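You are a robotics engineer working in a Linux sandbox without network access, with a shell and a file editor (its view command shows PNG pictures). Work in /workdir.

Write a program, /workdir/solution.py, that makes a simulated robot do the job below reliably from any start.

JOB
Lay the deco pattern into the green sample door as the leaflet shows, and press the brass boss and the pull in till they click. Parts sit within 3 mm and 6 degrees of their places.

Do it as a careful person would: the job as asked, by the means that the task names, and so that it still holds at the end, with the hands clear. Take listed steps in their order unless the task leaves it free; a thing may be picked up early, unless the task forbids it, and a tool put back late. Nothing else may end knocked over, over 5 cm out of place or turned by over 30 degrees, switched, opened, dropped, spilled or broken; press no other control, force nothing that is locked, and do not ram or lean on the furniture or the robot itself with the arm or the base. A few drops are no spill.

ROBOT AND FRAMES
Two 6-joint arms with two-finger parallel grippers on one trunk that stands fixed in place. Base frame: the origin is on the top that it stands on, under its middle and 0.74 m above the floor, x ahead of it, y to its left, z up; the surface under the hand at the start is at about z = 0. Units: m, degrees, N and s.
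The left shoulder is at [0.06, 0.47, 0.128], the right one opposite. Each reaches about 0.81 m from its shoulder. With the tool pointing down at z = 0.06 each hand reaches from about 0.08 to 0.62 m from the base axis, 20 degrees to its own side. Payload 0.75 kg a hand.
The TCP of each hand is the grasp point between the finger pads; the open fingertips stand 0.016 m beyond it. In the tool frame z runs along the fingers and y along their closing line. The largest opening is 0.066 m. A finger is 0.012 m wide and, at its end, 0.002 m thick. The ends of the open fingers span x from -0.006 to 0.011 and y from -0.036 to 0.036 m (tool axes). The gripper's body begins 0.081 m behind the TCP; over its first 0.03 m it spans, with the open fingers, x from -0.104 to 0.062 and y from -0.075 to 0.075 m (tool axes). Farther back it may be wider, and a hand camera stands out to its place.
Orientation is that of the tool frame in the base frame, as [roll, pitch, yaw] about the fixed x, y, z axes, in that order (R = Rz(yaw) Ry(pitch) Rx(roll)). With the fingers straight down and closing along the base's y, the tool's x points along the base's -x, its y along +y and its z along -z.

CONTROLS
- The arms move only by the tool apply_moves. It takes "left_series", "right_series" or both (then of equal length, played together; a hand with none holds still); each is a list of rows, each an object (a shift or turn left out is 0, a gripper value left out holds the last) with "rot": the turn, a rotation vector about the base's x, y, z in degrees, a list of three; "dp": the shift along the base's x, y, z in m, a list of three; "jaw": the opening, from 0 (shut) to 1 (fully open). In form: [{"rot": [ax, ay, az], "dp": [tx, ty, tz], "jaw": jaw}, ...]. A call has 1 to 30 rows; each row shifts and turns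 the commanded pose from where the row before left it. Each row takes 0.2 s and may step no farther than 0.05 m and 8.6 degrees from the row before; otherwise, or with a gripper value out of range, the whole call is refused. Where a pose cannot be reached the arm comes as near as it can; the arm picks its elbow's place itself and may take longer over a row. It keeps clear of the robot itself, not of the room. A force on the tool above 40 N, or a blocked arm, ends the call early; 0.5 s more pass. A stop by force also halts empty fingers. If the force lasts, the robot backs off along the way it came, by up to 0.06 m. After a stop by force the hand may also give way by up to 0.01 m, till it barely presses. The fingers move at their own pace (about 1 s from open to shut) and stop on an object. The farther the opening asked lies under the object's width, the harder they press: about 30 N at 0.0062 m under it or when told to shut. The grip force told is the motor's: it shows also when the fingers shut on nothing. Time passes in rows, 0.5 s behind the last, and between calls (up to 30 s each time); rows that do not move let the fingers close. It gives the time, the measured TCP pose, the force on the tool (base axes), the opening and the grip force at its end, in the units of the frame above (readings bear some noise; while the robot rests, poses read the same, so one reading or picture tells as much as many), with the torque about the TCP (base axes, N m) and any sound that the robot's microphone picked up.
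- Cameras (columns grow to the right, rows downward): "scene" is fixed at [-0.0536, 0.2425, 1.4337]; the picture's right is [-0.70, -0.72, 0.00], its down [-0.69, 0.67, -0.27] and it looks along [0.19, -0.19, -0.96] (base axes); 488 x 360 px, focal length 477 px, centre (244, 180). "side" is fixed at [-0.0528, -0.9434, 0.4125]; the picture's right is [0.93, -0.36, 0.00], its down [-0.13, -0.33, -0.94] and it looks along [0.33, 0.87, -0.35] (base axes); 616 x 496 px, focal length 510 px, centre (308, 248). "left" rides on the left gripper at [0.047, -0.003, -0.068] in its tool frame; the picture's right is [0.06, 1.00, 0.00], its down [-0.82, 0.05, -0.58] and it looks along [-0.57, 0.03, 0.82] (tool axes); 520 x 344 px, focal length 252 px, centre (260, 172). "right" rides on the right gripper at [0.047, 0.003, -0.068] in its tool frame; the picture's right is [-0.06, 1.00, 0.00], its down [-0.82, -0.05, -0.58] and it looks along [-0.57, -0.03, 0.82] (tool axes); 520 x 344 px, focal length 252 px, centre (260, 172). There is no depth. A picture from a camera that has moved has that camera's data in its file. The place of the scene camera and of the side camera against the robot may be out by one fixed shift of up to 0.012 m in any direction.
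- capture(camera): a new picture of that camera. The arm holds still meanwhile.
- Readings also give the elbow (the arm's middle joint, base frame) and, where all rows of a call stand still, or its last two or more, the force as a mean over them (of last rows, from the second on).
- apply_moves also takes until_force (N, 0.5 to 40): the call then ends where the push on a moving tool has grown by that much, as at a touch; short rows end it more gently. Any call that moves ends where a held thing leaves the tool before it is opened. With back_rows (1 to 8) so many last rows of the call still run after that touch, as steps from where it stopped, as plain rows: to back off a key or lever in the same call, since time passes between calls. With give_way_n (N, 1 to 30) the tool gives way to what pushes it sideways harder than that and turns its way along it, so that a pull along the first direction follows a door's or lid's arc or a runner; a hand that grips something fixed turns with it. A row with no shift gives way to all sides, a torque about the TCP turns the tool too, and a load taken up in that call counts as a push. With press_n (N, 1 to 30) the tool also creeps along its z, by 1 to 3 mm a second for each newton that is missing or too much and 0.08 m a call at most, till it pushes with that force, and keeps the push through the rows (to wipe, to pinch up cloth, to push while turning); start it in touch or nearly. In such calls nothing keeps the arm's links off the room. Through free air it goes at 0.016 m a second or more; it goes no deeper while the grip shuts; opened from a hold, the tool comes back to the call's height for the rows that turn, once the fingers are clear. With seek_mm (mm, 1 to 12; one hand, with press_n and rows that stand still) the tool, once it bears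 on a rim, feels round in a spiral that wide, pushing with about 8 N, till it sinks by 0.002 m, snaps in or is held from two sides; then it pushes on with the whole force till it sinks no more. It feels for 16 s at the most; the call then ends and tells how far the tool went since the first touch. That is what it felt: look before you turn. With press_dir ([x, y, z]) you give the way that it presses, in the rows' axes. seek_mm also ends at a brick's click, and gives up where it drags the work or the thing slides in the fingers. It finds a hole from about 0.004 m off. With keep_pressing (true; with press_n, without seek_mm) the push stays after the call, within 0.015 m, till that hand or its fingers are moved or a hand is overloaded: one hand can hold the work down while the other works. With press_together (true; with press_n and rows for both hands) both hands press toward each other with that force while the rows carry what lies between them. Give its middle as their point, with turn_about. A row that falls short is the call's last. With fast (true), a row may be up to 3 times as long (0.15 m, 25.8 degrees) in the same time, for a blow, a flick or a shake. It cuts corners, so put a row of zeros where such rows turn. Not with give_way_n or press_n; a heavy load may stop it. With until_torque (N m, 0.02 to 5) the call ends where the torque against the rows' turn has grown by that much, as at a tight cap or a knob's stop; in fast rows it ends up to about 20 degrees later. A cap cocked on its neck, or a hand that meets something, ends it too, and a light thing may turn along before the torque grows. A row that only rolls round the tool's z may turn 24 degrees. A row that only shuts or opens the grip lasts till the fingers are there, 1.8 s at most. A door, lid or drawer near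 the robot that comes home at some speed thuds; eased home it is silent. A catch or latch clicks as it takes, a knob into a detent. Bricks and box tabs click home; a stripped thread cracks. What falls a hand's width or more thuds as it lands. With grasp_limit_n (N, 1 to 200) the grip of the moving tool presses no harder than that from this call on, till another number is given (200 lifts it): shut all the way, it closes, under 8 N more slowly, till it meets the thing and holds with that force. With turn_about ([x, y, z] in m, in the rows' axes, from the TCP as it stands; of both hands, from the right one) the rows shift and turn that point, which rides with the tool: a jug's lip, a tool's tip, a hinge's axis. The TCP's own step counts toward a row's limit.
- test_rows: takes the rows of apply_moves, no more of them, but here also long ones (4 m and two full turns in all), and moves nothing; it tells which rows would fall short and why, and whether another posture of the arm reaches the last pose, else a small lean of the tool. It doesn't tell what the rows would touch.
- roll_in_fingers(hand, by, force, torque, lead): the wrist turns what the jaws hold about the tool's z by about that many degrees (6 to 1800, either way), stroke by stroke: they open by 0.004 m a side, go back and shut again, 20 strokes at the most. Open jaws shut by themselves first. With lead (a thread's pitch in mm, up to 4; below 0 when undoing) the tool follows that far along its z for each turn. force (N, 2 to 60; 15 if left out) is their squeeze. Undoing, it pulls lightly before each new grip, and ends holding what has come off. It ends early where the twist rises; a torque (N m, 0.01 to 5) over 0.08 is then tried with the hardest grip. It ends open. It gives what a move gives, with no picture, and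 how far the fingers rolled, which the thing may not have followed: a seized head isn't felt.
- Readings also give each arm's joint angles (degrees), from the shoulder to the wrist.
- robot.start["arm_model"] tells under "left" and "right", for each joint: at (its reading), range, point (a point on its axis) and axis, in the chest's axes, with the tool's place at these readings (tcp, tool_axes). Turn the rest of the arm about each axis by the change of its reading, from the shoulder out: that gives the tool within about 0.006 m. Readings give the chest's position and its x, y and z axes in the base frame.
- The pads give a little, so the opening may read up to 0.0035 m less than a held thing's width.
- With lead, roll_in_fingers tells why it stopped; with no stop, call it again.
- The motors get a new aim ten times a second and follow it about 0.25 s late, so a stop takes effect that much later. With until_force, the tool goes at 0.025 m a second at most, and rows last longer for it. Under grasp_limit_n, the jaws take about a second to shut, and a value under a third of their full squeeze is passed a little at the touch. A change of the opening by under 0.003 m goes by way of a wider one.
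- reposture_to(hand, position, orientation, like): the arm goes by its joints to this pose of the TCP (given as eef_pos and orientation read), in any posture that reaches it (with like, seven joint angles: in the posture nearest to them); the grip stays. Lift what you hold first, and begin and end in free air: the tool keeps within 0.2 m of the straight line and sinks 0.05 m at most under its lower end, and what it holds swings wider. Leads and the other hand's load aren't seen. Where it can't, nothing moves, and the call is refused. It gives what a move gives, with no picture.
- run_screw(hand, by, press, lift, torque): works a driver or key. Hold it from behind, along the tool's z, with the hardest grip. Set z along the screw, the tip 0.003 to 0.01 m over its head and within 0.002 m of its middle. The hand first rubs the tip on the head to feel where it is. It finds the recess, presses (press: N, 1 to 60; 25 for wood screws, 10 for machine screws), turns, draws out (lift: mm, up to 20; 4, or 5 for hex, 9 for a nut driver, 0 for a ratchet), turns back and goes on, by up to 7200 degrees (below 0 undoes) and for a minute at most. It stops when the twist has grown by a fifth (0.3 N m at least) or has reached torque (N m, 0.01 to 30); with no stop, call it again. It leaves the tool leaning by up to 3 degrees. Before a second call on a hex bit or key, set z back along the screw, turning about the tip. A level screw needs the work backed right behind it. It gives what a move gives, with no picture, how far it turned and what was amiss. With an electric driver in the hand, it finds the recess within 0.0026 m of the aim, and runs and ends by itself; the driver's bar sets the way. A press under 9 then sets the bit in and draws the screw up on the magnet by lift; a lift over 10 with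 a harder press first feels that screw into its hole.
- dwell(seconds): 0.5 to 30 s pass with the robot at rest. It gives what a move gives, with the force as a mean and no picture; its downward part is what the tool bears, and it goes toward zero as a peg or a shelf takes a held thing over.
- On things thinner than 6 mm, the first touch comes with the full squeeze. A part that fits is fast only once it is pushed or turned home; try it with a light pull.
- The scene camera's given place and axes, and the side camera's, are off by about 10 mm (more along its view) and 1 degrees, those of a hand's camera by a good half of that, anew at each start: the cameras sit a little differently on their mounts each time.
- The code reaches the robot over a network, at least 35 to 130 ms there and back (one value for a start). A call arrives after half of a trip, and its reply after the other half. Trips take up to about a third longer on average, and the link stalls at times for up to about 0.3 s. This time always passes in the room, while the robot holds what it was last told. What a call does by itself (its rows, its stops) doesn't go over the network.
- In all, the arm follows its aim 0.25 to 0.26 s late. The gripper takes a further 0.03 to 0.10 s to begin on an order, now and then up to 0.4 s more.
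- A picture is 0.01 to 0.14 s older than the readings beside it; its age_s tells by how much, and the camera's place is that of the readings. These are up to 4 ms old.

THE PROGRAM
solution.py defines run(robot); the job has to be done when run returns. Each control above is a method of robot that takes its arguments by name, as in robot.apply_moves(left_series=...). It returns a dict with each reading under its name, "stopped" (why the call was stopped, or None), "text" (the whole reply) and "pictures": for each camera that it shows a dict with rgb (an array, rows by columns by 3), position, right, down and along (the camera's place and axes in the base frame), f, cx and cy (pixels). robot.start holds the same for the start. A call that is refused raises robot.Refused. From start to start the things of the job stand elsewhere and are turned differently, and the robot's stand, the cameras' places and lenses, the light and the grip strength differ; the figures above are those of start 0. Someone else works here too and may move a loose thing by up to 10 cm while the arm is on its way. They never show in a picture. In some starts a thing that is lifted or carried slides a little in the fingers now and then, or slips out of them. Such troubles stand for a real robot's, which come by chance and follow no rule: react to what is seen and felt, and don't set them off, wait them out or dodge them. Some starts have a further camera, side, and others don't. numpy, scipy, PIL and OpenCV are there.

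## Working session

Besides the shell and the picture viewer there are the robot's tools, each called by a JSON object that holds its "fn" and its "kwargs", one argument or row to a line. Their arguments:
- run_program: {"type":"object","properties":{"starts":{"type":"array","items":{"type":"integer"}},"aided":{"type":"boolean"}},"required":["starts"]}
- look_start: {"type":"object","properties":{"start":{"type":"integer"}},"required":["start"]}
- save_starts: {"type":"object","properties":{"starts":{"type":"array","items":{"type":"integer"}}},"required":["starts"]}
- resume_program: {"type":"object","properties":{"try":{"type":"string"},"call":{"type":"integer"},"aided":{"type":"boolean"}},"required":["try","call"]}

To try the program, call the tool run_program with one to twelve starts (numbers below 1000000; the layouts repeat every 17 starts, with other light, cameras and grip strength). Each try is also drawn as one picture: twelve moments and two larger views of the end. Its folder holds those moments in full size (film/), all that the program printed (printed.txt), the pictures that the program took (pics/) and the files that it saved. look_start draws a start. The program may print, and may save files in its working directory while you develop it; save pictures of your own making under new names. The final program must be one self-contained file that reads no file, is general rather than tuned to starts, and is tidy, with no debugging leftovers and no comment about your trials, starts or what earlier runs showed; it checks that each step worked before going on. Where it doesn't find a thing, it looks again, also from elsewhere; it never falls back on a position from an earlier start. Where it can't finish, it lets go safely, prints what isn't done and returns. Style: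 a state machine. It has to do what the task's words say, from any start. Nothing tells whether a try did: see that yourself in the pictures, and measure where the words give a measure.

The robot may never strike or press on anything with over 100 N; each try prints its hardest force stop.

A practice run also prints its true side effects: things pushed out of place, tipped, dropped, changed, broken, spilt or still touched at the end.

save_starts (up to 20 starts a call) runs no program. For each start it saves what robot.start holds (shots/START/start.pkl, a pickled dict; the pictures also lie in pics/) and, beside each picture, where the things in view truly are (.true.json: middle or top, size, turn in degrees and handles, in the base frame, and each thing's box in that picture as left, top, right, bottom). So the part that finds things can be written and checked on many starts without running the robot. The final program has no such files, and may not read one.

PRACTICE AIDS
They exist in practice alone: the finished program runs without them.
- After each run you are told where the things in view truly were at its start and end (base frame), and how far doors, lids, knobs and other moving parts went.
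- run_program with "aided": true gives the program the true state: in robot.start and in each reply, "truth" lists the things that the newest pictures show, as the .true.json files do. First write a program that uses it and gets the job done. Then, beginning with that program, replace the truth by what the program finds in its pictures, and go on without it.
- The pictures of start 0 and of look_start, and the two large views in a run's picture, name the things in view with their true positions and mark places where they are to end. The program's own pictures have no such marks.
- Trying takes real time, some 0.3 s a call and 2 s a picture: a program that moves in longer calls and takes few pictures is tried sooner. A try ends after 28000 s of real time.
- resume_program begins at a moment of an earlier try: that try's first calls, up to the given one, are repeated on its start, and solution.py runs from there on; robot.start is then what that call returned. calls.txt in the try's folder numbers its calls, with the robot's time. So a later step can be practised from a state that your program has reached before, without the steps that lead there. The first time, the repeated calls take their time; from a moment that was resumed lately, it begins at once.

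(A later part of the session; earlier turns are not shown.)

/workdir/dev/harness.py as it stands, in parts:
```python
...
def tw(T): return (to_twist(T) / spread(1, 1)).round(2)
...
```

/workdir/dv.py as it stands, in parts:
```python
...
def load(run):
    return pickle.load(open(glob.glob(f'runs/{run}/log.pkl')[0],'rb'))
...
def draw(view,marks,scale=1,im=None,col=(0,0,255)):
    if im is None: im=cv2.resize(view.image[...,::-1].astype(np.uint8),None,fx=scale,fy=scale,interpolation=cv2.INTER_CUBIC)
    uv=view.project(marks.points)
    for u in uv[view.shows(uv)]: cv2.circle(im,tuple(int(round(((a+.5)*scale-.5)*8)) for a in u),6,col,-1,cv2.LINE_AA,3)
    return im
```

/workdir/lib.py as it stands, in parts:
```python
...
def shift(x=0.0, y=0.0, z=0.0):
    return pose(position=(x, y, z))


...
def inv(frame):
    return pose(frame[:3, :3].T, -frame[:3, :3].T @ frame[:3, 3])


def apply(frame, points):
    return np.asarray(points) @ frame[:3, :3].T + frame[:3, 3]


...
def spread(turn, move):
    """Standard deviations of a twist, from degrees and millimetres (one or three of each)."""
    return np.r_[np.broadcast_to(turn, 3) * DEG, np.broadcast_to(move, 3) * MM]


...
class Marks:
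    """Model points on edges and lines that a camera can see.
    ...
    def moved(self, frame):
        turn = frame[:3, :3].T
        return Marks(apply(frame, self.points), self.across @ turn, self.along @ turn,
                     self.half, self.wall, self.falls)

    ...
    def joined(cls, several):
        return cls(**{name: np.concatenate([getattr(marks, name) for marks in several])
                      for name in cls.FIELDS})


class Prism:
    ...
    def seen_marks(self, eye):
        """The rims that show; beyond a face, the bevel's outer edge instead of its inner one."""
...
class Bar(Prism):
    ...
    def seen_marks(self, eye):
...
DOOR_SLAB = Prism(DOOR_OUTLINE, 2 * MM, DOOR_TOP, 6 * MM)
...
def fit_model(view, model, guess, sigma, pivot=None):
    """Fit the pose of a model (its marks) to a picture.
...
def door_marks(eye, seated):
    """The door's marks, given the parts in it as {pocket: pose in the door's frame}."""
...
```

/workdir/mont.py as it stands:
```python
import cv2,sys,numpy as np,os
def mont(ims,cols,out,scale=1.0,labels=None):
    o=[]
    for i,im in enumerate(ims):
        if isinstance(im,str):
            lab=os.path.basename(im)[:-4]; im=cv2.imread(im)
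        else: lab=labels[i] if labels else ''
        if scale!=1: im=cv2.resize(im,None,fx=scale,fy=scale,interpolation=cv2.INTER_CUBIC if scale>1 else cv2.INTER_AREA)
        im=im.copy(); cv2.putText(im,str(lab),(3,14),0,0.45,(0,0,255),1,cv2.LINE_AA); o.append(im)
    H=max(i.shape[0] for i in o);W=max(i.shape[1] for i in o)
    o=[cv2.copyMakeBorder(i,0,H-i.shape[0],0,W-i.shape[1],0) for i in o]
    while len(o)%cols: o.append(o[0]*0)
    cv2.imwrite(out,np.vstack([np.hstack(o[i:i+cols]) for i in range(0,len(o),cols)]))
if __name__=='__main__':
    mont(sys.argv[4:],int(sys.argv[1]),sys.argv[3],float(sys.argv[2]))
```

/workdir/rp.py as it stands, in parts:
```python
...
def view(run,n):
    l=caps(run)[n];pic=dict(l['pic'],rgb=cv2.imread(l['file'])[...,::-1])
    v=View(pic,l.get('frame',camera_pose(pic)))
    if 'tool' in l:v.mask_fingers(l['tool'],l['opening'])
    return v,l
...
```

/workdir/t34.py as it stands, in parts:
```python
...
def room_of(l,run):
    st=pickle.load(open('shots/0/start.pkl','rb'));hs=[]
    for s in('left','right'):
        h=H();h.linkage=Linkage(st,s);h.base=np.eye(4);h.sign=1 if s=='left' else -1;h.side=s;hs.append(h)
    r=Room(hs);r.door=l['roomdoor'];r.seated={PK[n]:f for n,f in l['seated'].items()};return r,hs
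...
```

```bash
cd /workdir && cat dev/harness.py dev/drops.py mk.sh build.sh rp.py t34.py summ2.py
```

```text
# ---- dev harness
import pickle, os, time, traceback, io
np.set_printoptions(suppress=True, linewidth=220, precision=2)
def tw(T): return (to_twist(T) / spread(1, 1)).round(2)
START = int(os.getcwd().split('start')[-1]) if 'start' in os.getcwd() else -1
class Logged:
    def __init__(s, robot):
        s.r = robot; s.start = robot.start; s.Refused = robot.Refused; s.log = []; s.out = open('notes.txt', 'w'); s.truth = robot.start.get('truth'); s.state = ''; s.clock = 0; s.npic = 0; s.last = robot.start; s.n0 = 0
    @property
    def n(s): return s.n0 + len(s.log)
    def __getattr__(s, name):
        def call(**kw):
            r = getattr(s.r, name)(**kw)
            s.log.append(dict(name=name, kw=kw, state=s.state, r={k: v for k, v in r.items() if k not in ('pictures', 'text')}))
            if name == 'capture':
                s.truth = r.get('truth'); s.npic += 1
                s.log[-1].update(n=s.npic, pic={k: v for k, v in r['pictures'][kw['camera']].items() if k != 'rgb'})
            elif 'clock' in r: s.clock = r['clock']; s.last = r
            extra = [l for l in r['text'].split('\n') if not l.startswith(('left_', 'right_', 'chest', 'clock', 'left joints', 'right joints', 'stops so far'))]
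            if name == 'test_rows':
                if any('fall short' in k for k in r): s.say('   ?', s.n, r['text'][:30], r['text'][r['text'].find('('):][:110])
                return r
            if name != 'capture' and (extra or r.get('stopped')): s.say('   !', s.n, str(extra)[:200])
            return r
        return call
    def say(s, *a): print(*a, file=s.out, flush=True)
def dumps(obj, R):
    G = globals()
    class P(pickle.Pickler):
        def persistent_id(s, o):
            if o is R: return ('R', 0)
            if isinstance(o, Kind): return ('K', KINDS.index(o))
            if isinstance(o, Pocket): return ('P', o.name)
            if isinstance(o, type) and G.get(o.__name__) is o: return ('C', o.__name__)
    b = io.BytesIO(); P(b, 2).dump(obj); return b.getvalue()
def loads(data, R):
    class U(pickle.Unpickler):
        def persistent_load(s, i): return R if i[0] == 'R' else KINDS[i[1]] if i[0] == 'K' else next(p for p in POCKETS if p.name == i[1]) if i[0] == 'P' else globals()[i[1]]
    return U(io.BytesIO(data)).load()
def wrap_method(cls, name, after):
    f = getattr(cls, name)
    def g(self, *a, **k):
        r = f(self, *a, **k); after(self, r, *a); return r
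    g.__name__ = name; setattr(cls, name, g)
def true_of(R, kind, frame):
    c = kind.middle_at(frame)
    m = sorted([t for t in R.truth or [] if t['name'] == kind.name], key=lambda t: norm(t['centre'][:2] - c[:2]))
    return (np.array(m[0]['centre']) * 1000, m[0]['yaw'], m[0].get('tilt')) if m else None
def brief(p): return (p.kind.name.split()[-2], *(p.kind.middle_at(p.frame) / MM).round().astype(int).tolist(), 'tilt %.0f' % (np.arccos(p.frame[2, 2].clip(-1, 1)) / DEG), round(float(p.merit), 2))
def extras(job, R): pass
def run(robot):
    global fit_model, fit_closely, print, see_loose, looks_seated
    R = Logged(robot); fits = []; fm = fit_model; pr = print; snaps = {}
    def logged_print(*a, **k):
        if 'file' in k: return pr(*a, **k)
        R.say('>>', *a)
        if a[0].startswith(('Not done', 'The pattern')): pr(*a)
    print = logged_print
    def logged_fit(*a, **k):
        f = fm(*a, **k); fits.append(f); del fits[:-20]; return f
    fit_model = logged_fit
    fc = fit_closely; close = []
    def logged_close(*a, **k):
        f = fc(*a, **k); close[:] = [f]; return f
    fit_closely = logged_close
    if robot.start.get('clock', 0) > 0 or 'arm_model' not in robot.start:
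        name, call, *state = open('/workdir/dev/resume.txt').read().split()
        old = pickle.load(open(f'/workdir/runs/{name}/snaps.pkl', 'rb')); R.n0 = int(call)
        first, data = [(s, d) for (n, s), d in old.items() if n == int(call) and s in (state or [s])][0]
        job = Job.__new__(Job); job.__dict__.update(loads(data, R)); job.robot = R; job.find_door = lambda: getattr(job, first)
    else: job = Job(R)
    def on_look(h, v):
        p = job.plan
        R.log[-1].update(frame=v.frame, tool=h.tool, opening=h.opening, held=h.held, door=job.door, roomdoor=job.room.door, seated={q.name: f for q, f in job.room.seated.items()},
                         plan=p and dict(kind=p.part.kind.name, frame=p.part.frame, hold=p.hold, fetch=p.fetch, goal=p.goal, pocket=p.pocket and p.pocket.name))
    wrap_method(Hand, 'look', on_look)
    def on_both(j, frame, *a):
        k = j.plan.part.kind; h = j.plan.hand
        a, off, drop, lever = j.correction(frame); rel = inv(j.seat) @ turned_like(k, frame, j.seat); t = true_of(R, k, frame)
        R.say('  p%d' % R.npic, 'rel', tw(rel), 'off %.2f drop %.1f top %.1f' % (off / MM, drop * lever / MM, misfit(k, frame, j.seat)[1] / MM), 'held', tw(j.plan.hold @ h.held).round(1), 'q', [round(f.quality, 2) for f in (fits[-3 - len(k.slides)], close[0], fits[-1])], fits[-1].count, 'tz', t and t[0][2])
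    wrap_method(Job, 'see_both', on_both)
    wrap_method(Job, 'rub', lambda j, r, *a: R.say('  wiggled'))
    wrap_method(Job, 'shut', lambda j, r, *a: R.say('  shut', r, '%.1f' % (j.plan.hand.opening / MM)))
    sl = see_loose; ls = looks_seated
    def logged_loose(view, part, **k):
        f = sl(view, part, **k)
        R.say('  p%d' % R.npic, 'loose q %.2f n %d' % (f.quality, f.count), 'tool-aim', tw(inv(f.frame @ job.plan.fetch) @ job.plan.hand.tool).round(1), brief(Part(part.kind, f.frame))[1:5], *([true_of(R, part.kind, f.frame)] if k.get('doubt') == 3 else [])); return f
    see_loose = logged_loose
    def logged_seated(view, kind, seat):
        r = ls(view, kind, seat); f = close[0]; R.say('  p%d' % R.npic, 'inspect', kind.name, r, '%.2f' % f.quality, f.count, np.array(misfit(kind, f.frame, seat)) / MM); return r
    looks_seated = logged_seated
    def on_check(j, r):
        k = j.plan.part.kind; f = close[0]
        R.say('  p%d' % R.npic, 'after', tw(inv(j.seat) @ turned_like(k, f.frame, j.seat)), np.array(misfit(k, f.frame, j.seat)) / MM, round(f.quality, 2), 'clicked', j.plan.hand.clicked, true_of(R, k, f.frame))
    wrap_method(Job, 'check', on_check)
    def on_survey(j, r):
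        R.say('  door', j.room.door[:2, 3] / MM, yaw_of(j.room.door) / DEG, 'leaflet', None if j.room.leaflet is None else (j.room.leaflet[:2, 3] / MM, round(yaw_of(j.room.leaflet) / DEG)), [len(h.calibration.sightings) for h in j.hands], [tw(h.base) for h in j.hands])
        R.say('  loose', [brief(p) for p in j.room.loose()])
    wrap_method(Job, 'survey', on_survey)
    def on_choose(j, r):
        p = j.plan
        if r.__name__ in ('approach', 'look_around'):
            R.say('=====', p.hand.side, p.part.kind.name, '->', p.pocket.name, 'cost %.1f' % p.cost, 'at', brief(p.part)[1:], 'lean %.0f' % (tilt_of(p.hold) / DEG * np.sign(p.hold[2, 0])), 'sway %.0f' % (norm(rot_vector((inv(p.fetch) @ p.hold)[:3, :3])) / DEG),
                  'TURN' if p.goal is None else ('RELAY' if p.relayed else ''), 'polar', p.hand.linkage.polar((p.part.frame if p.goal is None else p.goal) @ p.hold)[:4])
    wrap_method(Job, 'choose', on_choose)
    def on_around(j, r):
        k = j.plan.part.kind
        R.say('  p%d' % R.npic, 'TRUTH', [(t['centre'], t.get('tilt')) for t in R.truth or [] if t['name'] == k.name and norm(t['centre'][:2] - j.plan.part.frame[:2, 3]) < .2], 'KNOWN', [brief(p)[1:] for p in j.room.loose() if p.kind is k])
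    wrap_method(Job, 'look_around', on_around)
    def on_offer(j, r):
        if r.__name__ == 'take':
            R.say('  offered cost %.1f' % j.plan.cost, 'q %.2f' % close[0].quality, brief(j.plan.part), 'tools apart %.0f' % (angle_between(j.giving.hand.tool[:3, 2], j.fetch[:3, 2]) / DEG), 'gap %.1f' % (gap_between(j.giving.hand.tool, np.array(j.giving.width), j.fetch, np.array(j.plan.width + SPARE)) / MM), 'held', tw(j.giving.hold @ j.giving.hand.held).round(1))
    wrap_method(Job, 'offer', on_offer)
    extras(job, R)
    def save(): pickle.dump(R.log, open('log.pkl', 'wb')); pickle.dump(snaps, open('snaps.pkl', 'wb'))
    for name in STATES:
        def make(f, name):
            def g(self):
                R.state = name; R.say('[%s] call %d t=%.0f cpu=%.0f' % (name, R.n, R.clock, time.process_time()))
                snaps[R.n, name] = dumps({k: v for k, v in self.__dict__.items() if k not in ('robot', 'door_guesses', 'find_door')}, R)
                if name == 'choose': save()
                return f(self)
            g.__name__ = name; return g
        setattr(Job, name, make(getattr(Job, name), name))
    try: job.run()
    except Exception: R.say(traceback.format_exc()); raise
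    finally: save()
STATES = 'find_door calibrate survey choose approach look_around grasp carry offer take insert press release check put_back set_down recover follow_door inspect finish'.split()


# ---- dev: let each part fall once from a tilted hand, to practise the recovery
def extras(job, R):
    global STEPS
    rng = np.random.default_rng(START)
    order = [(1, 5, 4, 0), (4, 6, 2), (5, 3, 0, 6), (2, 0, 1, 6)][START % 4]
    STEPS = tuple(STEPS[i][:2] for i in order)
    carry = Job.carry
    def dropping(self):
        plan, hand = self.plan, self.plan.hand
        if plan.relayed or not self.again(('dropped', plan.part.kind.name), min(2, sum(p.kind is plan.part.kind for p in POCKETS))): return carry(self)
        for _ in range(4000):
            at = plan.part.frame[:3, 3] + rng.uniform(.2, .9) * (plan.goal[:3, 3] - plan.part.frame[:3, 3])
            axis = unit(np.r_[rng.normal(size=2), 0])
            turn = rot(axis * rng.uniform(65, 115) * DEG) @ plan.part.frame[:3, :3]
            frame = pose(turn, at); frame[2, 3] += rng.uniform(.05, .075) - apply(frame, plan.part.kind.corners)[:, 2].min()
            tool = frame @ inv(hand.held)
            if self.room.costs(hand, tool[None], plan.width, self.planner.others(plan.part), .53)[0] < 2.2 and hand.linkage.polar(tool)[2] > .02 and hand.reaches(shift(z=.1) @ hand.tool, shift(z=.06) @ tool, tool): break
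        else: return carry(self)
        hand.move(shift(z=.1) @ hand.tool); hand.move(shift(z=.06) @ tool, tool); hand.grip(WIDEST); hand.move(shift(z=.06) @ tool); hand.grip(0)
        R.say('  DROPPED', brief(Part(plan.part.kind, frame)))
        raise Stopped('dropped for practice')
    Job.carry = dropping
    around = Job.look_around; choose = Job.choose
    def checked(self):
        seen = []; lf = Job.look_from
        def look(s, *a):
            v = lf(s, *a); seen.extend(R.truth or []); return v
        Job.look_from = look
        try: r = around(self)
        finally: Job.look_from = lf
        k = self.plan.part.kind; true = [np.array(t['centre']) for t in seen if t['name'] == k.name]
        if FILTER: self.room.sightings = [p for p in self.room.sightings if p.kind is not k or p.merit >= 5 or lies_ready(p.frame) or any(norm(k.middle_at(p.frame) - c) < .016 for c in true)]
        return r
    Job.look_around = checked
    def limited(self):
        for n in range(len(STEPS)): self.counts['searches', n] = max(self.counts['searches', n], 2)
        if R.n - R.n0 > 1100 or time.process_time() > 1000: return self.finish
        return choose(self)
    Job.choose = limited
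FILTER = True
#!/bin/bash
cd /workdir; ./build.sh; cat lib.py dev/harness.py $@ > solution.py; python -c "import solution"
#!/bin/bash
cd /workdir; cat src/[1-8]*.py > lib.py
import os;os.environ['OMP_NUM_THREADS']='1'
from dv import *
from lib import *
np.set_printoptions(precision=2,suppress=True,linewidth=170)
NAME={k.name:k for k in KINDS};PK={p.name:p for p in POCKETS}
def tw(T): return (to_twist(T)/spread(1,1)).round(2)
_c={}
def caps(run):
    if run not in _c:
        log=pickle.load(open(f'runs/{run}/log.pkl','rb'));_c[run]={l['n']:l for l in log if l['name']=='capture'}
        fs=sorted(f for f in glob.glob(f'runs/{run}/pics/*.png') if not os.path.basename(f).startswith('000_'))
        fs.sort(key=lambda f:int(os.path.basename(f).split('_')[0]))
        for n,f in enumerate(fs,1):
            if n in _c[run]:_c[run][n]['file']=f
    return _c[run]
def view(run,n):
    l=caps(run)[n];pic=dict(l['pic'],rgb=cv2.imread(l['file'])[...,::-1])
    v=View(pic,l.get('frame',camera_pose(pic)))
    if 'tool' in l:v.mask_fingers(l['tool'],l['opening'])
    return v,l
def crop(im,c,w,h,scale):
    x,y=int(c[0]*scale-w/2),int(c[1]*scale-h/2);x=min(max(x,0),im.shape[1]-w);y=min(max(y,0),im.shape[0]-h);return im[y:y+h,x:x+w]
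def part_marks(v,k,F): return k.seen_marks(apply(inv(F),v.eye)).moved(F)
from rp import *
import time
class H: pass
def room_of(l,run):
    st=pickle.load(open('shots/0/start.pkl','rb'));hs=[]
    for s in('left','right'):
        h=H();h.linkage=Linkage(st,s);h.base=np.eye(4);h.sign=1 if s=='left' else -1;h.side=s;hs.append(h)
    r=Room(hs);r.door=l['roomdoor'];r.seated={PK[n]:f for n,f in l['seated'].items()};return r,hs
def brief(p): return (p.kind.name.split()[-2], *(p.kind.middle_at(p.frame) / MM).round().astype(int).tolist(), 'tilt %.0f' % (np.arccos(p.frame[2, 2].clip(-1, 1)) / DEG), round(float(p.merit), 2))
if __name__=='__main__':
  for run in('011_start7','011_start5'):
    C=caps(run);ns=[n for n,l in C.items() if l['state']=='look_around']
    for n in ns[:3] if run[-1]=='7' else ns[:12:2]:
        v,l=view(run,n);room,hs=room_of(l,run);k=NAME[l['plan']['kind']];t=time.time()
        f=find_fallen(v,room,k)
        print(run,n,'%.0fs'%(time.time()-t),[brief(p) for p in f],'\n    ',[(t['centre'],t['tilt']) for t in l['r']['truth'] if t['name']==k.name])
        for p in f:
            if p.frame[2,2]<.5:
                pl=Planner(hs,room);t=time.time();plan=pl.best([q for q in POCKETS if q.kind is k][:1],[p]);print('     plan',plan.hand.side,plan.cost,time.time()-t,end=' ')
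                plan.hand.held=inv(plan.hold);q=pl.take_over(plan);print(q.cost,q.part.frame[:3,3],(q.part.frame@q.hold)[:3,2],(q.part.frame@plan.hold)[:3,2])
import sys,re,glob
for d in sorted(sum([glob.glob(f'runs/{a}*') for a in sys.argv[1:]],[])):
    L=open(d+'/notes.txt').read().split('\n');print('#####',d,[l for l in L if l.startswith('[')][-1])
    o='';call=0
    for l in L:
        l=re.sub(r'\s+',' ',l).replace('array','')
        if l.startswith('['):call=l.split()[2]
        if l.startswith('====='):
            print(o);w=l.split();o=f"@{call} {w[1][0]} {l.split('->')[1].split(' (')[0].split()[-2]} c{w[w.index('cost')+1]} {l.split(' at ')[1].split(' lean')[0].replace(' ','').replace(chr(39),'')} {'TURN' if 'TURN' in l else 'RELAY' if 'RELAY' in l else ''}: "
        elif ' rel ' in l:
            top=float(l.split('top ')[1].split()[0]);o+='L' if top<6.5 else '.'
        elif 'wiggled' in l:o+='W'
        elif 'loose q' in l:o+='q'+l.split('loose q ')[1][2:4]+' '
        elif l.startswith(' shut'):o+='S'+l.split()[1][0]+l.split()[2]+' '
        elif 'heard' in l:o+='<'+l.split('heard: ')[1].split("'")[0][:8]+'>'
        elif 'DROPPED' in l:o+='DROP '
        elif 'offered' in l:o+='OFFER('+l.split('apart ')[1].split(' held')[0]+') '
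        elif l.endswith('is in.'):o+=' IN'
        elif l.endswith('in yet.'):o+=' NOTIN'
        elif l.startswith('>> Trouble') and 'practice' not in l:o+=f' |{call}:'+l[12:].replace('stopped in row','r').replace(' hand)',')')[:44]+'| '
        elif l.startswith('[') and l.split(']')[0][1:] in('survey','put_back','set_down','take'):o+=l.split(']')[0]+f'@{call}]'
        elif 'out of reach' in l:o+='!'
        elif l.startswith(' ?'):o+='?'
        elif 'TRUTH' in l:o+=' '+l.replace(' ','').replace("'",'').replace('0.','.')[:170]
        elif 'Error' in l:o+=l
    print(o)
```

```bash
cd /workdir && python - <<'E'
import json,glob
f=glob.glob('shots/3/pics/*scene*.true.json')[0]
d=json.load(open(f))
for t in (d if isinstance(d,list) else d.get('things',d)): print({k:v for k,v in t.items() if k in('name','centre','size','yaw','tilt','top')})
E
cat dv.py; ls runs | tr '\n' ' '; python summ2.py 012_start13 012_start15 | cut -c1-420
```

```text
{'name': 'gold half ring', 'centre': [0.493, 0.276, 0.009], 'size': [0.103, 0.045, 0.017], 'yaw': 180.0, 'tilt': 0}
{'name': 'gold half ring', 'centre': [0.538, -0.378, 0.009], 'size': [0.103, 0.045, 0.017], 'yaw': 19.0, 'tilt': 0}
{'name': 'long teal arc', 'centre': [0.055, -0.175, 0.009], 'size': [0.117, 0.037, 0.017], 'yaw': 61.0, 'tilt': 0}
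{'name': 'long teal arc', 'centre': [0.374, 0.293, 0.009], 'size': [0.117, 0.037, 0.017], 'yaw': -97.0, 'tilt': 0}
{'name': 'long cream arc', 'centre': [0.525, 0.117, 0.009], 'size': [0.117, 0.037, 0.017], 'yaw': -76.0, 'tilt': 0}
{'name': 'long cream arc', 'centre': [0.348, -0.249, 0.009], 'size': [0.117, 0.037, 0.017], 'yaw': -60.0, 'tilt': 0}
{'name': 'short green arc', 'centre': [0.464, 0.515, 0.009], 'size': [0.083, 0.031, 0.017], 'yaw': 85.0, 'tilt': 0}
{'name': 'short green arc', 'centre': [0.127, 0.286, 0.009], 'size': [0.083, 0.031, 0.017], 'yaw': 140.0, 'tilt': 0}
{'name': 'short green arc', 'centre': [0.354, -0.422, 0.009], 'size': [0.083, 0.031, 0.017], 'yaw': 14.0, 'tilt': 0}
{'name': 'short green arc', 'centre': [0.478, -0.258, 0.009], 'size': [0.083, 0.031, 0.017], 'yaw': 91.0, 'tilt': 0}
{'name': 'orange diamond', 'centre': [0.194, 0.409, 0.009], 'size': [0.032, 0.054, 0.017], 'yaw': -50.0, 'tilt': 0}
{'name': 'orange diamond', 'centre': [0.223, -0.435, 0.009], 'size': [0.032, 0.054, 0.017], 'yaw': -42.0, 'tilt': 0}
{'name': 'round brass boss', 'centre': [0.494, -0.014, 0.011], 'size': [0.033, 0.033, 0.022], 'yaw': -26.0, 'tilt': 0}
{'name': 'brass tab pull', 'centre': [0.551, 0.008, 0.015], 'size': [0.034, 0.014, 0.029], 'yaw': 9.0, 'tilt': 0}
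{'name': 'sample door', 'centre': [0.3, 0.01, 0.012], 'size': [0.34, 0.25, 0.019], 'yaw': -90.0, 'tilt': 0}
{'name': 'leaflet', 'centre': [0.687, 0.063, 0.133], 'size': [0.42, 0.193, 0.265], 'yaw': -91.0, 'tilt': 0}
import numpy as np,cv2,pickle,json
from scipy.spatial.transform import Rotation as Rot
from mont import mont
def camT(pic):
    T=np.eye(4); R=np.array([pic['right'],pic['down'],pic['along']]).T
    u,_,vt=np.linalg.svd(R); T[:3,:3]=u@vt; T[:3,3]=pic['position']; return T
def proj(T,pic,P):
    q=(P-T[:3,3])@T[:3,:3]; return q[...,:2]/q[...,2:]*pic['f']+[pic['cx']-.5,pic['cy']-.5]
def rect(pic,T,x0,x1,y0,y1,z,res):
    xs=np.arange(x1,x0,-res);ys=np.arange(y1,y0,-res)
    X,Y=np.meshgrid(xs,ys,indexing='ij')
    uv=proj(T,pic,np.stack([X,Y,X*0+z],-1)).astype(np.float32)
    return cv2.remap(pic['rgb'],uv[...,0],uv[...,1],cv2.INTER_CUBIC)
import glob
def load(run):
    return pickle.load(open(glob.glob(f'runs/{run}/log.pkl')[0],'rb'))
def caps_of(log,tag,h=None):
    return [l for l in log if l['kind']=='cap' and l['tag'].startswith(tag) and (h is None or l['h']==h)]
def bgr(l): return np.ascontiguousarray(l['r']['pictures'][l['h']]['rgb'][...,::-1])
def toolT(r,h):
    T=np.eye(4);T[:3,:3]=Rot.from_euler('xyz',r[h+'_orientation'],degrees=True).as_matrix();T[:3,3]=r[h+'_eef_pos'];return T
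def draw(view,marks,scale=1,im=None,col=(0,0,255)):
    if im is None: im=cv2.resize(view.image[...,::-1].astype(np.uint8),None,fx=scale,fy=scale,interpolation=cv2.INTER_CUBIC)
    uv=view.project(marks.points)
    for u in uv[view.shows(uv)]: cv2.circle(im,tuple(int(round(((a+.5)*scale-.5)*8)) for a in u),6,col,-1,cv2.LINE_AA,3)
    return im
002_start16 003_start0 005_start1 005_start11 005_start4 005_start6 006_start0 006_start4 006_start6 007_start0 007_start4 007_start6 008_start4 009_start0 009_start3 010_start0 010_start1 011_start1 011_start2 011_start4 011_start5 011_start6 011_start7 011_start8 011_start9 012_start12 012_start13 012_start14 012_start15 ##### runs/012_start13 [finish] call 821 t=1667 cpu=642
[survey@52]
@126 l green c1.3 (500,149,9,tilt0,0.11) : q83 q83 q84 q83 ST19.4 DROP  p45TRUTH[([.349,.147,.03],180),([.508,-.027,.009],0)]KNOWN[(245,-327,9,tilt0,.4),(25,125,9,tilt0,.29),(355,147,32,tilt174,.42),(314,173,38,tilt97,.29)]
@151 r green c1.3 (245,-327,9,tilt0,0.4) : q78 q77 q78 q79 ST19.4 DROP  p51TRUTH[([.246,-.226,.016],90)]KNOWN[(25,125,9,tilt0,.29),(355,147,32,tilt174,.42),(510,-28,9,tilt0,.21),(252,-225,13,tilt91,.39)]
@178 l green c1.6 (25,125,9,tilt0,0.29) : q79 q77 q80 q80 ST19.4 ...... |192:r 10 (left): the force on the tool passed it| .... |211:r 9 (left): the force on the tool passed its| .... |226:r 9 (left): the force on the tool passed its| [put_back@235][set_down@238]
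@243 l green c2.2 (100,120,9,tilt1,5.0) : q80 q79 q79 q74 ST19.7 ..... |256:r 9 (left): the force on the tool passed its| .... |273:r 9 (left): the force on the tool passed its| ..... |288:r 8 (left): the force on the tool passed its| [put_back@299][set_down@302]
@307 l green c1.3 (100,120,9,tilt0,5.0) : q83 q78 q81 q81 ST19.4 ...... |320:r 9 (left): the force on the tool passed its| ..... |339:r 9 (left): the force on the tool passed its| .... |356:r 9 (left): the force on the tool passed its| [put_back@365][set_down@368]
@373 l green c1.4 (100,120,9,tilt0,5.0) : q81 q78 q80 q82 ST19.4 ....... |386:r 9 (left): the force on the tool passed its| ..... |407:r 10 (left): the force on the tool passed it| .... |424:r 9 (left): the force on the tool passed its| [put_back@433][set_down@436]
@441 l green c2.1 (100,120,9,tilt0,5.0) : q83 q78 q78 q79 ST19.4 ..... |454:r 9 (left): the force on the tool passed its| ......... |471:r 10 (left): the force on the tool passed it| ..... |496:r 8 (left): the force on the tool passed its| [put_back@507][set_down@510]
@515 r green c4.4 (510,-28,9,tilt0,0.21) : q84 q76 q78 q81 q80 q82 ST19.7 .....L IN
@552 l green c1.7 (100,120,9,tilt0,5.0) : q83 q77 q83 q80 ST19.4 ...LWL IN
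@580 r tab c0.9 (335,-521,14,tilt0,0.12) : q87 q72 q86 q79 ST4.8 DROP  p186TRUTH[([.336,-.265,.005],100)]KNOWN[(269,-64,23,tilt119,.08)]
@607 l tab c6.7 (247,206,14,tilt0,0.03) : q30 q32  p190TRUTH[]KNOWN[(302,147,28,tilt110,.03)]
@622 r teal c1.3 (76,-266,9,tilt0,0.55) : q89 q83 q85 q86 ST20.9 DROP  p196TRUTH[([.167,-.19,.009],0)]KNOWN[(171,-190,9,tilt0,.55),(445,311,9,tilt0,.53)]
@649 r tab c1.0 (335,-267,14,tilt0,0.08) : q53 q57  p200TRUTH[([.336,-.265,.005],100)]KNOWN[(235,-137,35,tilt13,.07)]
@662 r teal c1.3 (171,-190,9,tilt0,0.55) : q87 q81 q89 q86 ST20.9 DROP  p206TRUTH[([.097,-.142,.009],180)]KNOWN[(445,311,9,tilt0,.53),(102,-143,9,tilt176,.57)]
@687 r tab c1.0 (335,-266,14,tilt0,0.05) : q44 q49  p210TRUTH[([.336,-.265,.005],100)]KNOWN[(235,-135,33,tilt8,.06)]
@700 r tab c0.9 (300,-672,14,tilt0,0.01) : q53 q58  p214TRUTH[]KNOWN[(386,-680,16,tilt94,.06)]
@713 l teal c1.3 (445,311,9,tilt0,0.53) : q89 q83 q88 q83 ST20.9 .....L IN
@742 r teal c12.9 (102,-142,9,tilt179,0.58) TURN: q83 q45 q87 q83 ST21.1 OFFER(133 gap 14.7) [take@759]q82 q75 q77 q77 ST21.4 [set_down@774]
@779 l teal c1.8 (533,204,9,tilt0,5.0) : q90 q87 q87 q86 q85 q86 q84 q87 ST21.1 ...L IN
##### runs/012_start15 [finish] call 1116 t=2174 cpu=703
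[survey@51]
@125 r teal c1.3 (138,-255,9,tilt0,0.62) : q89 q84 q84 q85 ST20.9 <thud>DROP  p45TRUTH[([.203,-.128,.03],0)]KNOWN[(200,-124,31,tilt2,.24),(534,343,9,tilt0,.39)]
@152 r teal c1.4 (201,-127,34,tilt3,0.45) : q88 q82 q88 q85 ST20.9 DROP  p51TRUTH[([.197,-.02,.03],0)]KNOWN[(193,-17,34,tilt0,.47),(195,-15,28,tilt1,.58)]
@177 l teal c1.5 (193,-17,34,tilt0,0.47) : q86 q82 q85 q83 ST21.0 ...L IN
@202 l teal c1.6 (534,343,9,tilt0,0.39) : q88 q81 q88 q87 q89 q85 q87 q85  p69TRUTH[([.536,.341,.009],0)]KNOWN[(534,342,9,tilt0,.5)]
@230 l teal c2.6 (534,342,9,tilt0,0.5) : q90 q84 q91 q89 ST21.1 ...L IN
@253 l brass c1.3 (303,220,13,tilt0,0.11) : q75 q78 q71 q75 ST31.5 DROP  p83TRUTH[([.312,.046,.031],20)]KNOWN[(253,-11,39,tilt89,.08)]
@278 r half c1.4 (415,-447,9,tilt0,0.48) : q83 q86 q80 q83 ST17.6 DROP  p89TRUTH[([.388,-.375,.009],0)]KNOWN[(386,-372,9,tilt0,.56),(515,48,9,tilt0,.41)]
@305 l half c2.5 (515,48,9,tilt0,0.41) : q80 q74 q77 q77 ST17.7 DROP  p95TRUTH[([.328,.056,.03],0)]KNOWN[(386,-372,9,tilt0,.56),(292,-11,27,tilt175,.43)]
@332 l half c2.8 (326,57,26,tilt1,0.54) : q85 q83 q83 q83 ST17.7 ....... |344:r 13 (left): the force on the tool passed it| .... |365:r 8 (left): the force on the tool passed its| .... |380:r 9 (left): the force on the tool passed its| [put_back@389][set_down@392]
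@397 l half c3.1 (500,40,9,tilt1,5.0) : q87 q83 q83 q84 q84 q84 q84 q85 ??????! p126TRUTH[([.5,.039,.009],0)]KNOWN[(386,-372,9,tilt0,.56),(498,39,9,tilt0,.44)]
@432 l half c2.8 (498,39,9,tilt0,0.44) : q82 q75 q82 q83 ST17.7 ....L IN
@457 r half c5.3 (386,-372,9,tilt0,0.56) : q84 q81 q83 q83 ST17.6 ....... |472:r 11 (right): the force on the tool passed i| ... |493:r 9 (right): the force on the tool passed it| ....... |506:r 11 (right): the force on the tool passed i| [put_back@521][set_down@524]
@529 r half c2.6 (420,-400,9,tilt1,5.0) : q81 q76 q83 q82 ST17.8 ........... |542:r 11 (right): the force on the tool passed i| .....! |571:r 10 (right): the force on the tool passed i| ...... |588:r 15 (right): the force on the tool passed i| [put_back@601][set_down@604]
@609 r half c4.7 (420,-400,9,tilt0,5.0) : q83 q85 q81 q83 ST17.6 ..............!... |622:r 13 (right): the force on the tool passed i| ??????!.... |668:r 4 (right): the force on the tool passed it| ..... |683:r 4 (right): the force on the tool passed it| [put_back@694][set_down@697]
@702 r half c2.6 (420,-400,9,tilt0,5.0) : q82 q77 q83 q80 ST17.8 ..........!.. |715:r 13 (right): the force on the tool passed i| .. |746:r 16 (right): the force on the tool passed i| ........!......!..... |757:r 3 (right): the force on the tool passed it| [put_back@796][set_down@799]
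@804 r half c2.5 (420,-400,9,tilt0,5.0) : q83 q76 q83 q80 q83 q81 q81 q81 ST17.7 ............. |827:r 3 (right): the force on the tool passed it| ..... |860:the door isn't where it was| .......!W. |878:r 2 (right): the force on the tool passed it| [put_back@895][set_down@899]!!
@904 r half c4.8 (420,-400,9,tilt0,5.0) : q84 q81 
@908 r half c4.1 (405,-402,9,tilt0,5.0) : q83 q85 q85 q86 q84 q86 q83 q84 ST17.7 .............. |930:r 4 (right): the force on the tool passed it| ...................... |965:r 4 (right): the force on the tool passed it| .............W.....!.....................!.....[put_back@1103] |1103:r 6 (right): the held thing left the tool; t|  p387TRUTH[([.304,-.022,.025],0),([.324,.005,.043],28)]KNOWN[(298,34,40,tilt102,.26)
```

```bash
cd /workdir && grep -h -A22 'call 202 ' runs/012_start15/notes.txt | cut -c1-200 | head -30; grep -h -A26 'choose\] call 397 ' runs/012_start15/notes.txt | cut -c1-200; grep -h -A26 'choose\] call 779 ' runs/012_start13/notes.txt | cut -c1-200 | head -16
```

```text
[choose] call 202 t=417 cpu=187
===== left long teal arc -> long teal arc (near) cost 1.6 at (534, 343, 9, 'tilt 0', 0.39) lean 0 sway 0  polar [-1.23  0.47  0.11 -0.53]
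[approach] call 202 t=417 cpu=187
  p60 loose q 0.88 n 238 tool-aim [  1.2  -2.9  -0.3  13.    2.6 -80.6] (531, 343, 7, 'tilt 0') (array([536., 341.,   9.]), 68.0, 0)
  p60 loose q 0.81 n 134 tool-aim [ 33.7 174.6  -1.7 -37.4  11.4 114.8] (531, 343, 7, 'tilt 179')
[grasp] call 206 t=422 cpu=189
  p61 loose q 0.88 n 238 tool-aim [ -0.2   0.2   0.4  -1.   -0.7 -34.9] (531, 343, 7, 'tilt 0')
  p62 loose q 0.87 n 230 tool-aim [ -1.5   1.   -0.2  -0.1   1.6 -14.5] (531, 342, 7, 'tilt 0')
  p63 loose q 0.89 n 234 tool-aim [ -1.7   1.1   0.4   0.2  -0.5 -40.2] (531, 342, 7, 'tilt 1')
  p64 loose q 0.85 n 224 tool-aim [-0.2 -0.2  0.2 -0.  -1.6  8.7] (531, 342, 7, 'tilt 0')
  p65 loose q 0.87 n 234 tool-aim [ -0.8   0.1  -0.2   0.7  -0.6 -32.3] (531, 342, 7, 'tilt 0')
  p66 loose q 0.85 n 223 tool-aim [-1.4  0.4 -0.5  0.2  0.6 -9. ] (532, 343, 8, 'tilt 0')
[look_around] call 221 t=441 cpu=191
>> Looking for the long teal arc.
  p69 TRUTH [([0.536, 0.341, 0.009], 0)] KNOWN [(534, 342, 9, 'tilt 0', 0.5)]
[choose] call 230 t=489 cpu=247
===== left long teal arc -> long teal arc (near) cost 2.6 at (534, 342, 9, 'tilt 0', 0.5) lean 20 sway 0  polar [-1.3   0.53  0.1  -0.46]
[approach] call 230 t=489 cpu=247
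  p70 loose q 0.90 n 216 tool-aim [  0.7  -0.7  -0.    8.2  -2.2 -80. ] (531, 343, 6, 'tilt 0') (array([536., 341.,   9.]), 68.0, 0)
  p70 loose q 0.84 n 115 tool-aim [ -32.  -175.8   -9.3  -34.6   -5.4  105.9] (531, 344, 6, 'tilt 178')
[grasp] call 234 t=512 cpu=248
  p71 loose q 0.91 n 220 tool-aim [ -0.1  -0.5   0.1   2.4   2.2 -33. ] (532, 343, 7, 'tilt 0')
  p72 loose q 0.89 n 219 tool-aim [ 0.3 -0.2  0.6 -0.1 -0.   0.1] (531, 343, 7, 'tilt 1')
  shut True 21.1
[carry] call 239 t=518 cpu=249
[choose] call 397 t=933 cpu=454
===== left gold half ring -> gold half ring (left) cost 3.1 at (500, 40, 9, 'tilt 1', 5.0) lean 20 sway 0  polar [-0.92  0.49  0.1   1.21]
[approach] call 397 t=933 cpu=455
  p117 loose q 0.87 n 239 tool-aim [  -0.4    1.3    1.    18.8   -6.3 -100.9] (499, 43, 5, 'tilt 0') (array([501.,  38.,   9.]), 92.0, 0)
  p117 loose q 0.83 n 126 tool-aim [  45.5 -172.    18.5  -40.5    2.5  130.8] (499, 43, 2, 'tilt 179')
[grasp] call 402 t=938 cpu=456
  p118 loose q 0.83 n 190 tool-aim [  0.5   0.7  -0.2   1.6  -1.6 -32.9] (499, 43, 7, 'tilt 0')
  p119 loose q 0.84 n 165 tool-aim [ 0.1 -0.8 -0.1 -5.1  2.4  4.5] (499, 43, 7, 'tilt 0')
  p120 loose q 0.84 n 198 tool-aim [ -0.2   0.8   0.8   3.9  -2.9 -46.4] (498, 44, 6, 'tilt 0')
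  p121 loose q 0.84 n 193 tool-aim [-0.1  0.2  0.1  1.  -3.  -3.8] (498, 43, 7, 'tilt 0')
  p122 loose q 0.84 n 203 tool-aim [  0.6   1.3  -0.    5.5  -4.3 -50.1] (498, 44, 6, 'tilt 1')
  p123 loose q 0.85 n 172 tool-aim [ 0.1 -0.4 -0.1 -2.4  1.9  3.9] (498, 43, 7, 'tilt 0')
[look_around] call 417 t=956 cpu=459
>> Looking for the gold half ring.
   ? 419 left hand would fall short: ro (row 21: joint 5 at its end (1 is at the shoulder); short by 0.011 m and 8.0 degrees; no clear posture reaches
   ? 420 left hand would fall short: ro (row 26: joint 5 at its end (1 is at the shoulder); short by 0.012 m and 0.0 degrees; no clear posture reaches
   ? 421 left hand would fall short: ro (row 17: joint 5 at its end (1 is at the shoulder); short by 0.012 m and 0.0 degrees; no clear posture reaches
   ? 422 left hand would fall short: ro (row 22: joint 5 at its end (1 is at the shoulder); short by 0.004 m and 3.0 degrees; no clear posture reaches
   ? 423 left hand would fall short: ro (row 26: joint 5 at its end (1 is at the shoulder); short by 0.011 m and 0.0 degrees; no clear posture reaches
   ? 424 left hand would fall short: ro (row 17: joint 5 at its end (1 is at the shoulder); short by 0.012 m and 0.0 degrees; no clear posture reaches
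   ! 425 ['left hand out of reach, approached as far as the arm can: row 21 (row 21: joint 5 at its end (1 is at the shoulder); short by 0.011 m and 8.0 degrees)']
  p126 TRUTH [([0.5, 0.039, 0.009], 0)] KNOWN [(386, -372, 9, 'tilt 0', 0.56), (498, 39, 9, 'tilt 0', 0.44)]
[choose] call 432 t=1016 cpu=526
===== left gold half ring -> gold half ring (right) cost 2.8 at (498, 39, 9, 'tilt 0', 0.44) lean -10 sway 8  polar [-1.2   0.52  0.11  0.91]
[approach] call 432 t=1016 cpu=527
  p127 loose q 0.82 n 246 tool-aim [  0.8  -0.1  -0.4  13.8  -0.8 -76.1] (496, 40, 8, 'tilt 0') (array([500.,  39.,   9.]), 93.0, 0)
  p127 loose q 0.75 n 137 tool-aim [ -53.6 -170.   -13.1  -33.    -1.9  115.7] (496, 41, 9, 'tilt 179')
[choose] call 779 t=1606 cpu=632
===== left long teal arc -> long teal arc (far) cost 1.8 at (533, 204, 9, 'tilt 0', 5.0) lean -10 sway 0  polar [-0.91  0.52  0.11 -0.47]
[approach] call 779 t=1606 cpu=633
  p233 loose q 0.90 n 242 tool-aim [  3.5  -0.4  -1.7  10.8   0.9 -94. ] (530, 198, 10, 'tilt 0') (array([525., 201.,   9.]), -120.0, 0)
  p233 loose q 0.87 n 137 tool-aim [-37.  175.8  -1.8 -33.3 -12.1 134. ] (530, 199, 10, 'tilt 178')
[grasp] call 784 t=1615 cpu=635
  p234 loose q 0.87 n 227 tool-aim [  1.4   0.4  -0.2   6.4  -1.3 -18.5] (528, 198, 9, 'tilt 0')
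  p235 loose q 0.86 n 225 tool-aim [-0.7  0.   0.2  0.7  2.9 -8. ] (528, 198, 9, 'tilt 0')
  p236 loose q 0.85 n 225 tool-aim [ -0.3   0.3  -0.3  -0.3  -3.2 -33.5] (529, 198, 9, 'tilt 0')
  p237 loose q 0.86 n 219 tool-aim [-2.  -0.1  0.1 -2.6  0.6 -9.6] (528, 198, 9, 'tilt 0')
  p238 loose q 0.84 n 223 tool-aim [ -1.4  -0.   -0.3  -0.6  -2.9 -29.8] (528, 198, 9, 'tilt 0')
  p239 loose q 0.87 n 231 tool-aim [-0.9 -0.  -0.2  0.7 -3.1  2.6] (529, 198, 9, 'tilt 0')
  shut True 21.1
[carry] call 799 t=1633 cpu=637
[insert] call 802 t=1638 cpu=637
  p240 rel [ 1.26  1.54  0.01  0.12 -1.25 40.61] off 5.41 drop 37.6 top 42.0 held [-0.  -0.2  0.2  0.3  0.5  2.9] q [0.88, 0.88, 0.88] 260 tz 66.0
```

```bash
cd /workdir && python summ2.py 012_start12 012_start14 | cut -c1-330
```

```text
##### runs/012_start12 [finish] call 659 t=1490 cpu=633
[survey@51]
@125 l half c1.3 (482,287,9,tilt0,0.39) : q82 q79 q80 q83 ST17.5 <thud>DROP  p45TRUTH[([.363,.122,.03],0)]KNOWN[(238,-456,9,tilt0,.52),(367,122,37,tilt2,.55)]
@150 l half c1.3 (367,122,37,tilt2,0.55) : q81 q82 q87 q81 q87 q83 q85 q84 ST17.5 DROP  p55TRUTH[([.509,.152,.022],90)]KNOWN[(238,-456,9,tilt0,.52),(299,46,27,tilt176,.35)]
@185 r half c1.9 (238,-456,9,tilt0,0.52) : q77 q74 q74 q79 ST17.4 ...L IN
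@210 l half c14.3 (516,151,24,tilt90,0.2) TURN: q78 q79 q86 q84 q77 q84 q86 q77 ??????! p73TRUTH[([.509,.152,.022],90)]KNOWN[(300,45,36,tilt161,.55)]
@246 l half c14.4 (516,151,23,tilt89,0.23) TURN: q74 q73 q62 q62 ST16.3 OFFER(94 gap 2.9) [take@260]q38 q64 OFFER(90 gap 2.8) [take@273]q68 q64 q79 q77 q78 q74 ST17.5 [set_down@294]
@299 l half c1.7 (88,-113,9,tilt0,5.0) : q78 q74 q77 q81 ST17.5 ...L IN
@326 r orange c1.2 (412,-316,8,tilt0,0.18) : q83 q83 q82 q77 ST26.4 DROP  p99TRUTH[([.37,-.173,.016],86)]KNOWN[(621,298,8,tilt0,.24),(380,-171,13,tilt94,.22)]
@353 l orange c1.7 (621,298,8,tilt0,0.24) : q86 q87 q81 q82 ST26.4 DROP  p105TRUTH[([.322,.272,.009],180)]KNOWN[(328,272,8,tilt178,.24),(380,-171,13,tilt94,.22)]
@380 l orange cinf (380,-171,13,tilt94,0.22) TURN:  p108TRUTH[([.37,-.173,.016],86)]KNOWN[(328,272,8,tilt178,.24),(303,-128,29,tilt176,.23)]
@391 l orange c12.2 (328,272,8,tilt178,0.24) TURN: q90 q58 q92 q91 ST26.3 OFFER(138 gap 11.9) [take@407]q81 q82 q83 q81 ST26.4 [set_down@422]
@427 r orange c1.2 (100,-80,8,tilt0,5.0) : q79 q73 q76 q73 ST26.4 .....L IN
@455 r green c1.2 (384,-224,9,tilt0,0.29) : q74 q66 q73 q77 ST19.4 DROP  p132TRUTH[([.334,-.264,.009],0)]KNOWN[(262,-366,9,tilt0,.36),(508,27,9,tilt0,.32),(162,308,8,tilt0,.38),(341,-263,9,tilt0,.3)]
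@480 r orange c7.3 (381,-199,8,tilt0,0.19) : q82 q84 q83 q79 ST26.4 ...L.L IN
@507 r green c1.3 (341,-263,9,tilt0,0.3) : q76 q72 q71 q75 ST19.2 DROP  p148TRUTH[([.318,-.235,.009],0),([.253,-.367,.009],0)]KNOWN[(262,-366,9,tilt0,.36),(508,27,9,tilt0,.32),(162,308,8,tilt0,.38),(326,-234,9,tilt0,.29)]
@533 r green c1.3 (326,-234,9,tilt0,0.29) : q73 q66 q73 q74 ST19.2 .....L IN
@560 l green c1.3 (162,308,8,tilt0,0.38) : q77 q75 q79 q80 ST19.4 ...L IN
@585 l brass c1.4 (287,234,13,tilt0,0.15) : q78 q79 q77 q72 ST31.6 DROP  p172TRUTH[([.294,.117,.038],28)]KNOWN[(302,120,30,tilt157,.1)]
@610 l brass c12.2 (302,120,30,tilt157,0.1) TURN: q90 q85 
@614 r brass c1.7 (301,116,38,tilt24,5.0) : q77 q85 q78 q75 ST31.7 ....L<snap>WL IN IN
##### runs/012_start14 [finish] call 865 t=1794 cpu=724
[survey@51]
@125 r orange c1.2 (497,-228,8,tilt0,0.17) : q89 q88 q89 q89 ST26.4 DROP  p45TRUTH[([.303,-.399,.014],90)]KNOWN[(305,-398,8,tilt90,.23),(292,-224,29,tilt174,.22)]
@152 l orange c2.0 (503,75,8,tilt0,0.12) : q77 q80 q72 q75 ST26.4 DROP  p51TRUTH[([.386,-.065,.029],20)]KNOWN[(305,-398,8,tilt90,.23),(293,47,27,tilt176,.23)]
@179 r orange c2.9 (385,-64,30,tilt19,0.14) : q92 q93 q84 q84 ST26.4 ...L IN
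@204 r orange c12.2 (305,-398,8,tilt90,0.23) TURN: q84 q82 q85 q74 ST15.8 OFFER(99 gap 8.2) [take@218]q74 q79 q77 q72 ST26.7 [set_down@233]
@238 l orange c1.3 (460,120,8,tilt0,5.0) : q77 q76 q74 q72 ST26.4 ....L IN
@264 r cream c2.0 (376,-435,9,tilt0,0.68) : q82 q80 q82 q80 ST20.8 DROP  p82TRUTH[([.404,-.32,.019],90)]KNOWN[(404,-319,21,tilt90,.42),(353,312,9,tilt0,.22)]
@291 l cream c2.1 (353,312,9,tilt0,0.22) : q78 q85 q13  p87TRUTH[([.398,.353,.009],0)]KNOWN[(398,351,9,tilt0,.4),(404,-319,21,tilt90,.42)]
@309 l cream c2.0 (398,351,9,tilt0,0.4) : q71 q75 q78 q74 ST20.8 DROP  p93TRUTH[([.216,.174,.009],180)]KNOWN[(214,174,12,tilt173,.53),(404,-319,21,tilt90,.42)]
@334 r cream c10.2 (404,-319,21,tilt90,0.42) TURN: q92 q94 
@340 r cream c10.3 (400,-316,34,tilt90,5.0) TURN: q90 q90 q88 q80 q90 q79 ST16.2 OFFER(89 gap 8.3) [take@359]q77 q69 q72 q73 ST21.1 [set_down@374]
@379 r cream c1.3 (92,-160,9,tilt0,5.0) : q78 q79 q83 q80 ST20.8 ...L IN
@406 l cream c14.0 (214,174,12,tilt173,0.53) TURN: q75 q47 q68 q62 ST20.8 OFFER(129 gap 17.3) [take@422]q78 q82 q79 q82 ST21.5 [set_down@437]
@442 r cream c1.5 (96,-247,9,tilt0,5.0) : q84 q79 q81 q78 ST20.8 ....L IN
@468 l brass c2.8 (423,190,13,tilt0,0.07) : q67 q77 q64 q66 ST31.4 DROP  p135TRUTH[([.342,.101,.016],90)]KNOWN[(343,96,15,tilt94,.11)]
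@496 l brass c19.3 (343,96,15,tilt94,0.11) TURN: q83 q51 q74 q77 SF53.5  p141TRUTH[([.332,.093,.016],124)]KNOWN[(333,91,13,tilt146,.09)]
@517 l brass c12.3 (333,91,13,tilt146,0.09) TURN: q80 q51 q79 q74  |521:r 1 (left): the held thing left the tool; th| 
@526 l brass c12.1 (328,96,20,tilt146,5.0) TURN: q68 q47 q71 q70 q71 q70 ST31.7 OFFER(133 gap 12.0) [take@546]q63 q80 q60 q57 SF53.5 OFFER(133 gap 11.9) [take@563]q62 q69 q60 q52 OFFER(133 gap 10.8) [take@578]q55 q72 q42 OFFER(135 gap 11.5) [take@591]q54 q63 OFFER(135 gap 12.4) [take@601]q52 q66 OFFER(135 gap 12.4) [take@611]q57
@652 l brass c12.7 (340,120,11,tilt147,5.0) TURN: q65 q44 q64 q55  p180TRUTH[([.345,.13,.011],180)]KNOWN[(345,129,7,tilt175,.06)]
@671 l brass c12.7 (346,129,5,tilt178,0.09) TURN: q79 q43 q81 q69 ST31.4 OFFER(136 gap 14.1) [take@685]q79 q84 q76 q80 q77 q78 ST31.4 [set_down@705]
@710 r brass c1.2 (420,-320,13,tilt0,5.0) : q74 q80 q73 q80 ST31.7 ...<snap>L IN
@734 r tab c0.4 (465,-340,14,tilt0,0.2) : q84 q76 q86 q83 ST3.6 DROP  p204TRUTH[([.425,-.314,.005],100)]KNOWN[(421,-134,14,tilt0,.09)]
@759 r tab c9.8 (427,-310,5,tilt105,0.12) TURN: q71 q40 q65 q74 ST33.0 OFFER(99 gap 7.4) [take@773]q82 q71 q78 q75 q76 q73 q75 q78 OFFER(99 gap 9.3) [take@798]q76 q64 q69 q74 q72 q80 q67 q81 ST3.3 [set_down@823]
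@828 r tab c0.3 (140,-80,14,tilt0,5.0) : q89 q78 q86 q85 ST3.6 ...<snap>L IN
```

```bash
cd /workdir && cp -r src /tmp/src_012 && cat > t35.py <<'E'
from t34 import *
out=[]
for run,n in (('012_start12',53),('012_start15',81),('012_start13',185),('012_start14',43)):
    v,l=view(run,n);room,hs=room_of(l,run)
    eye=apply(inv(room.door),v.eye)
    f=fit_model(v,door_marks(eye,room.seated),room.door,spread(1,4),shift(*v.eye));print(f.quality,f.count,tw(inv(room.door)@f.frame))
    im=draw(v,Marks.joined([DOOR_SLAB.seen_marks(eye)]).moved(f.frame),1.5)
    out.append(im)
mont(out,2,'v/a.png') if False else cv2.imwrite('v/a.png',np.vstack([np.hstack(out[:2]),np.hstack(out[2:])]))
E
python t35.py
```

```text
0.8475919041371364 732 [-0.07  0.02 -0.09 -0.18 -1.09  0.09]
0.8293986237857375 1209 [-0.04  0.08 -0.05 -0.   -1.23 -0.66]
0.7521662848579509 33 [-0.06 -0.03 -0.21  1.9  -0.33 -0.15]
0.9059992517180651 576 [ 0.08 -0.05  0.02  0.91  0.52 -0.08]
```

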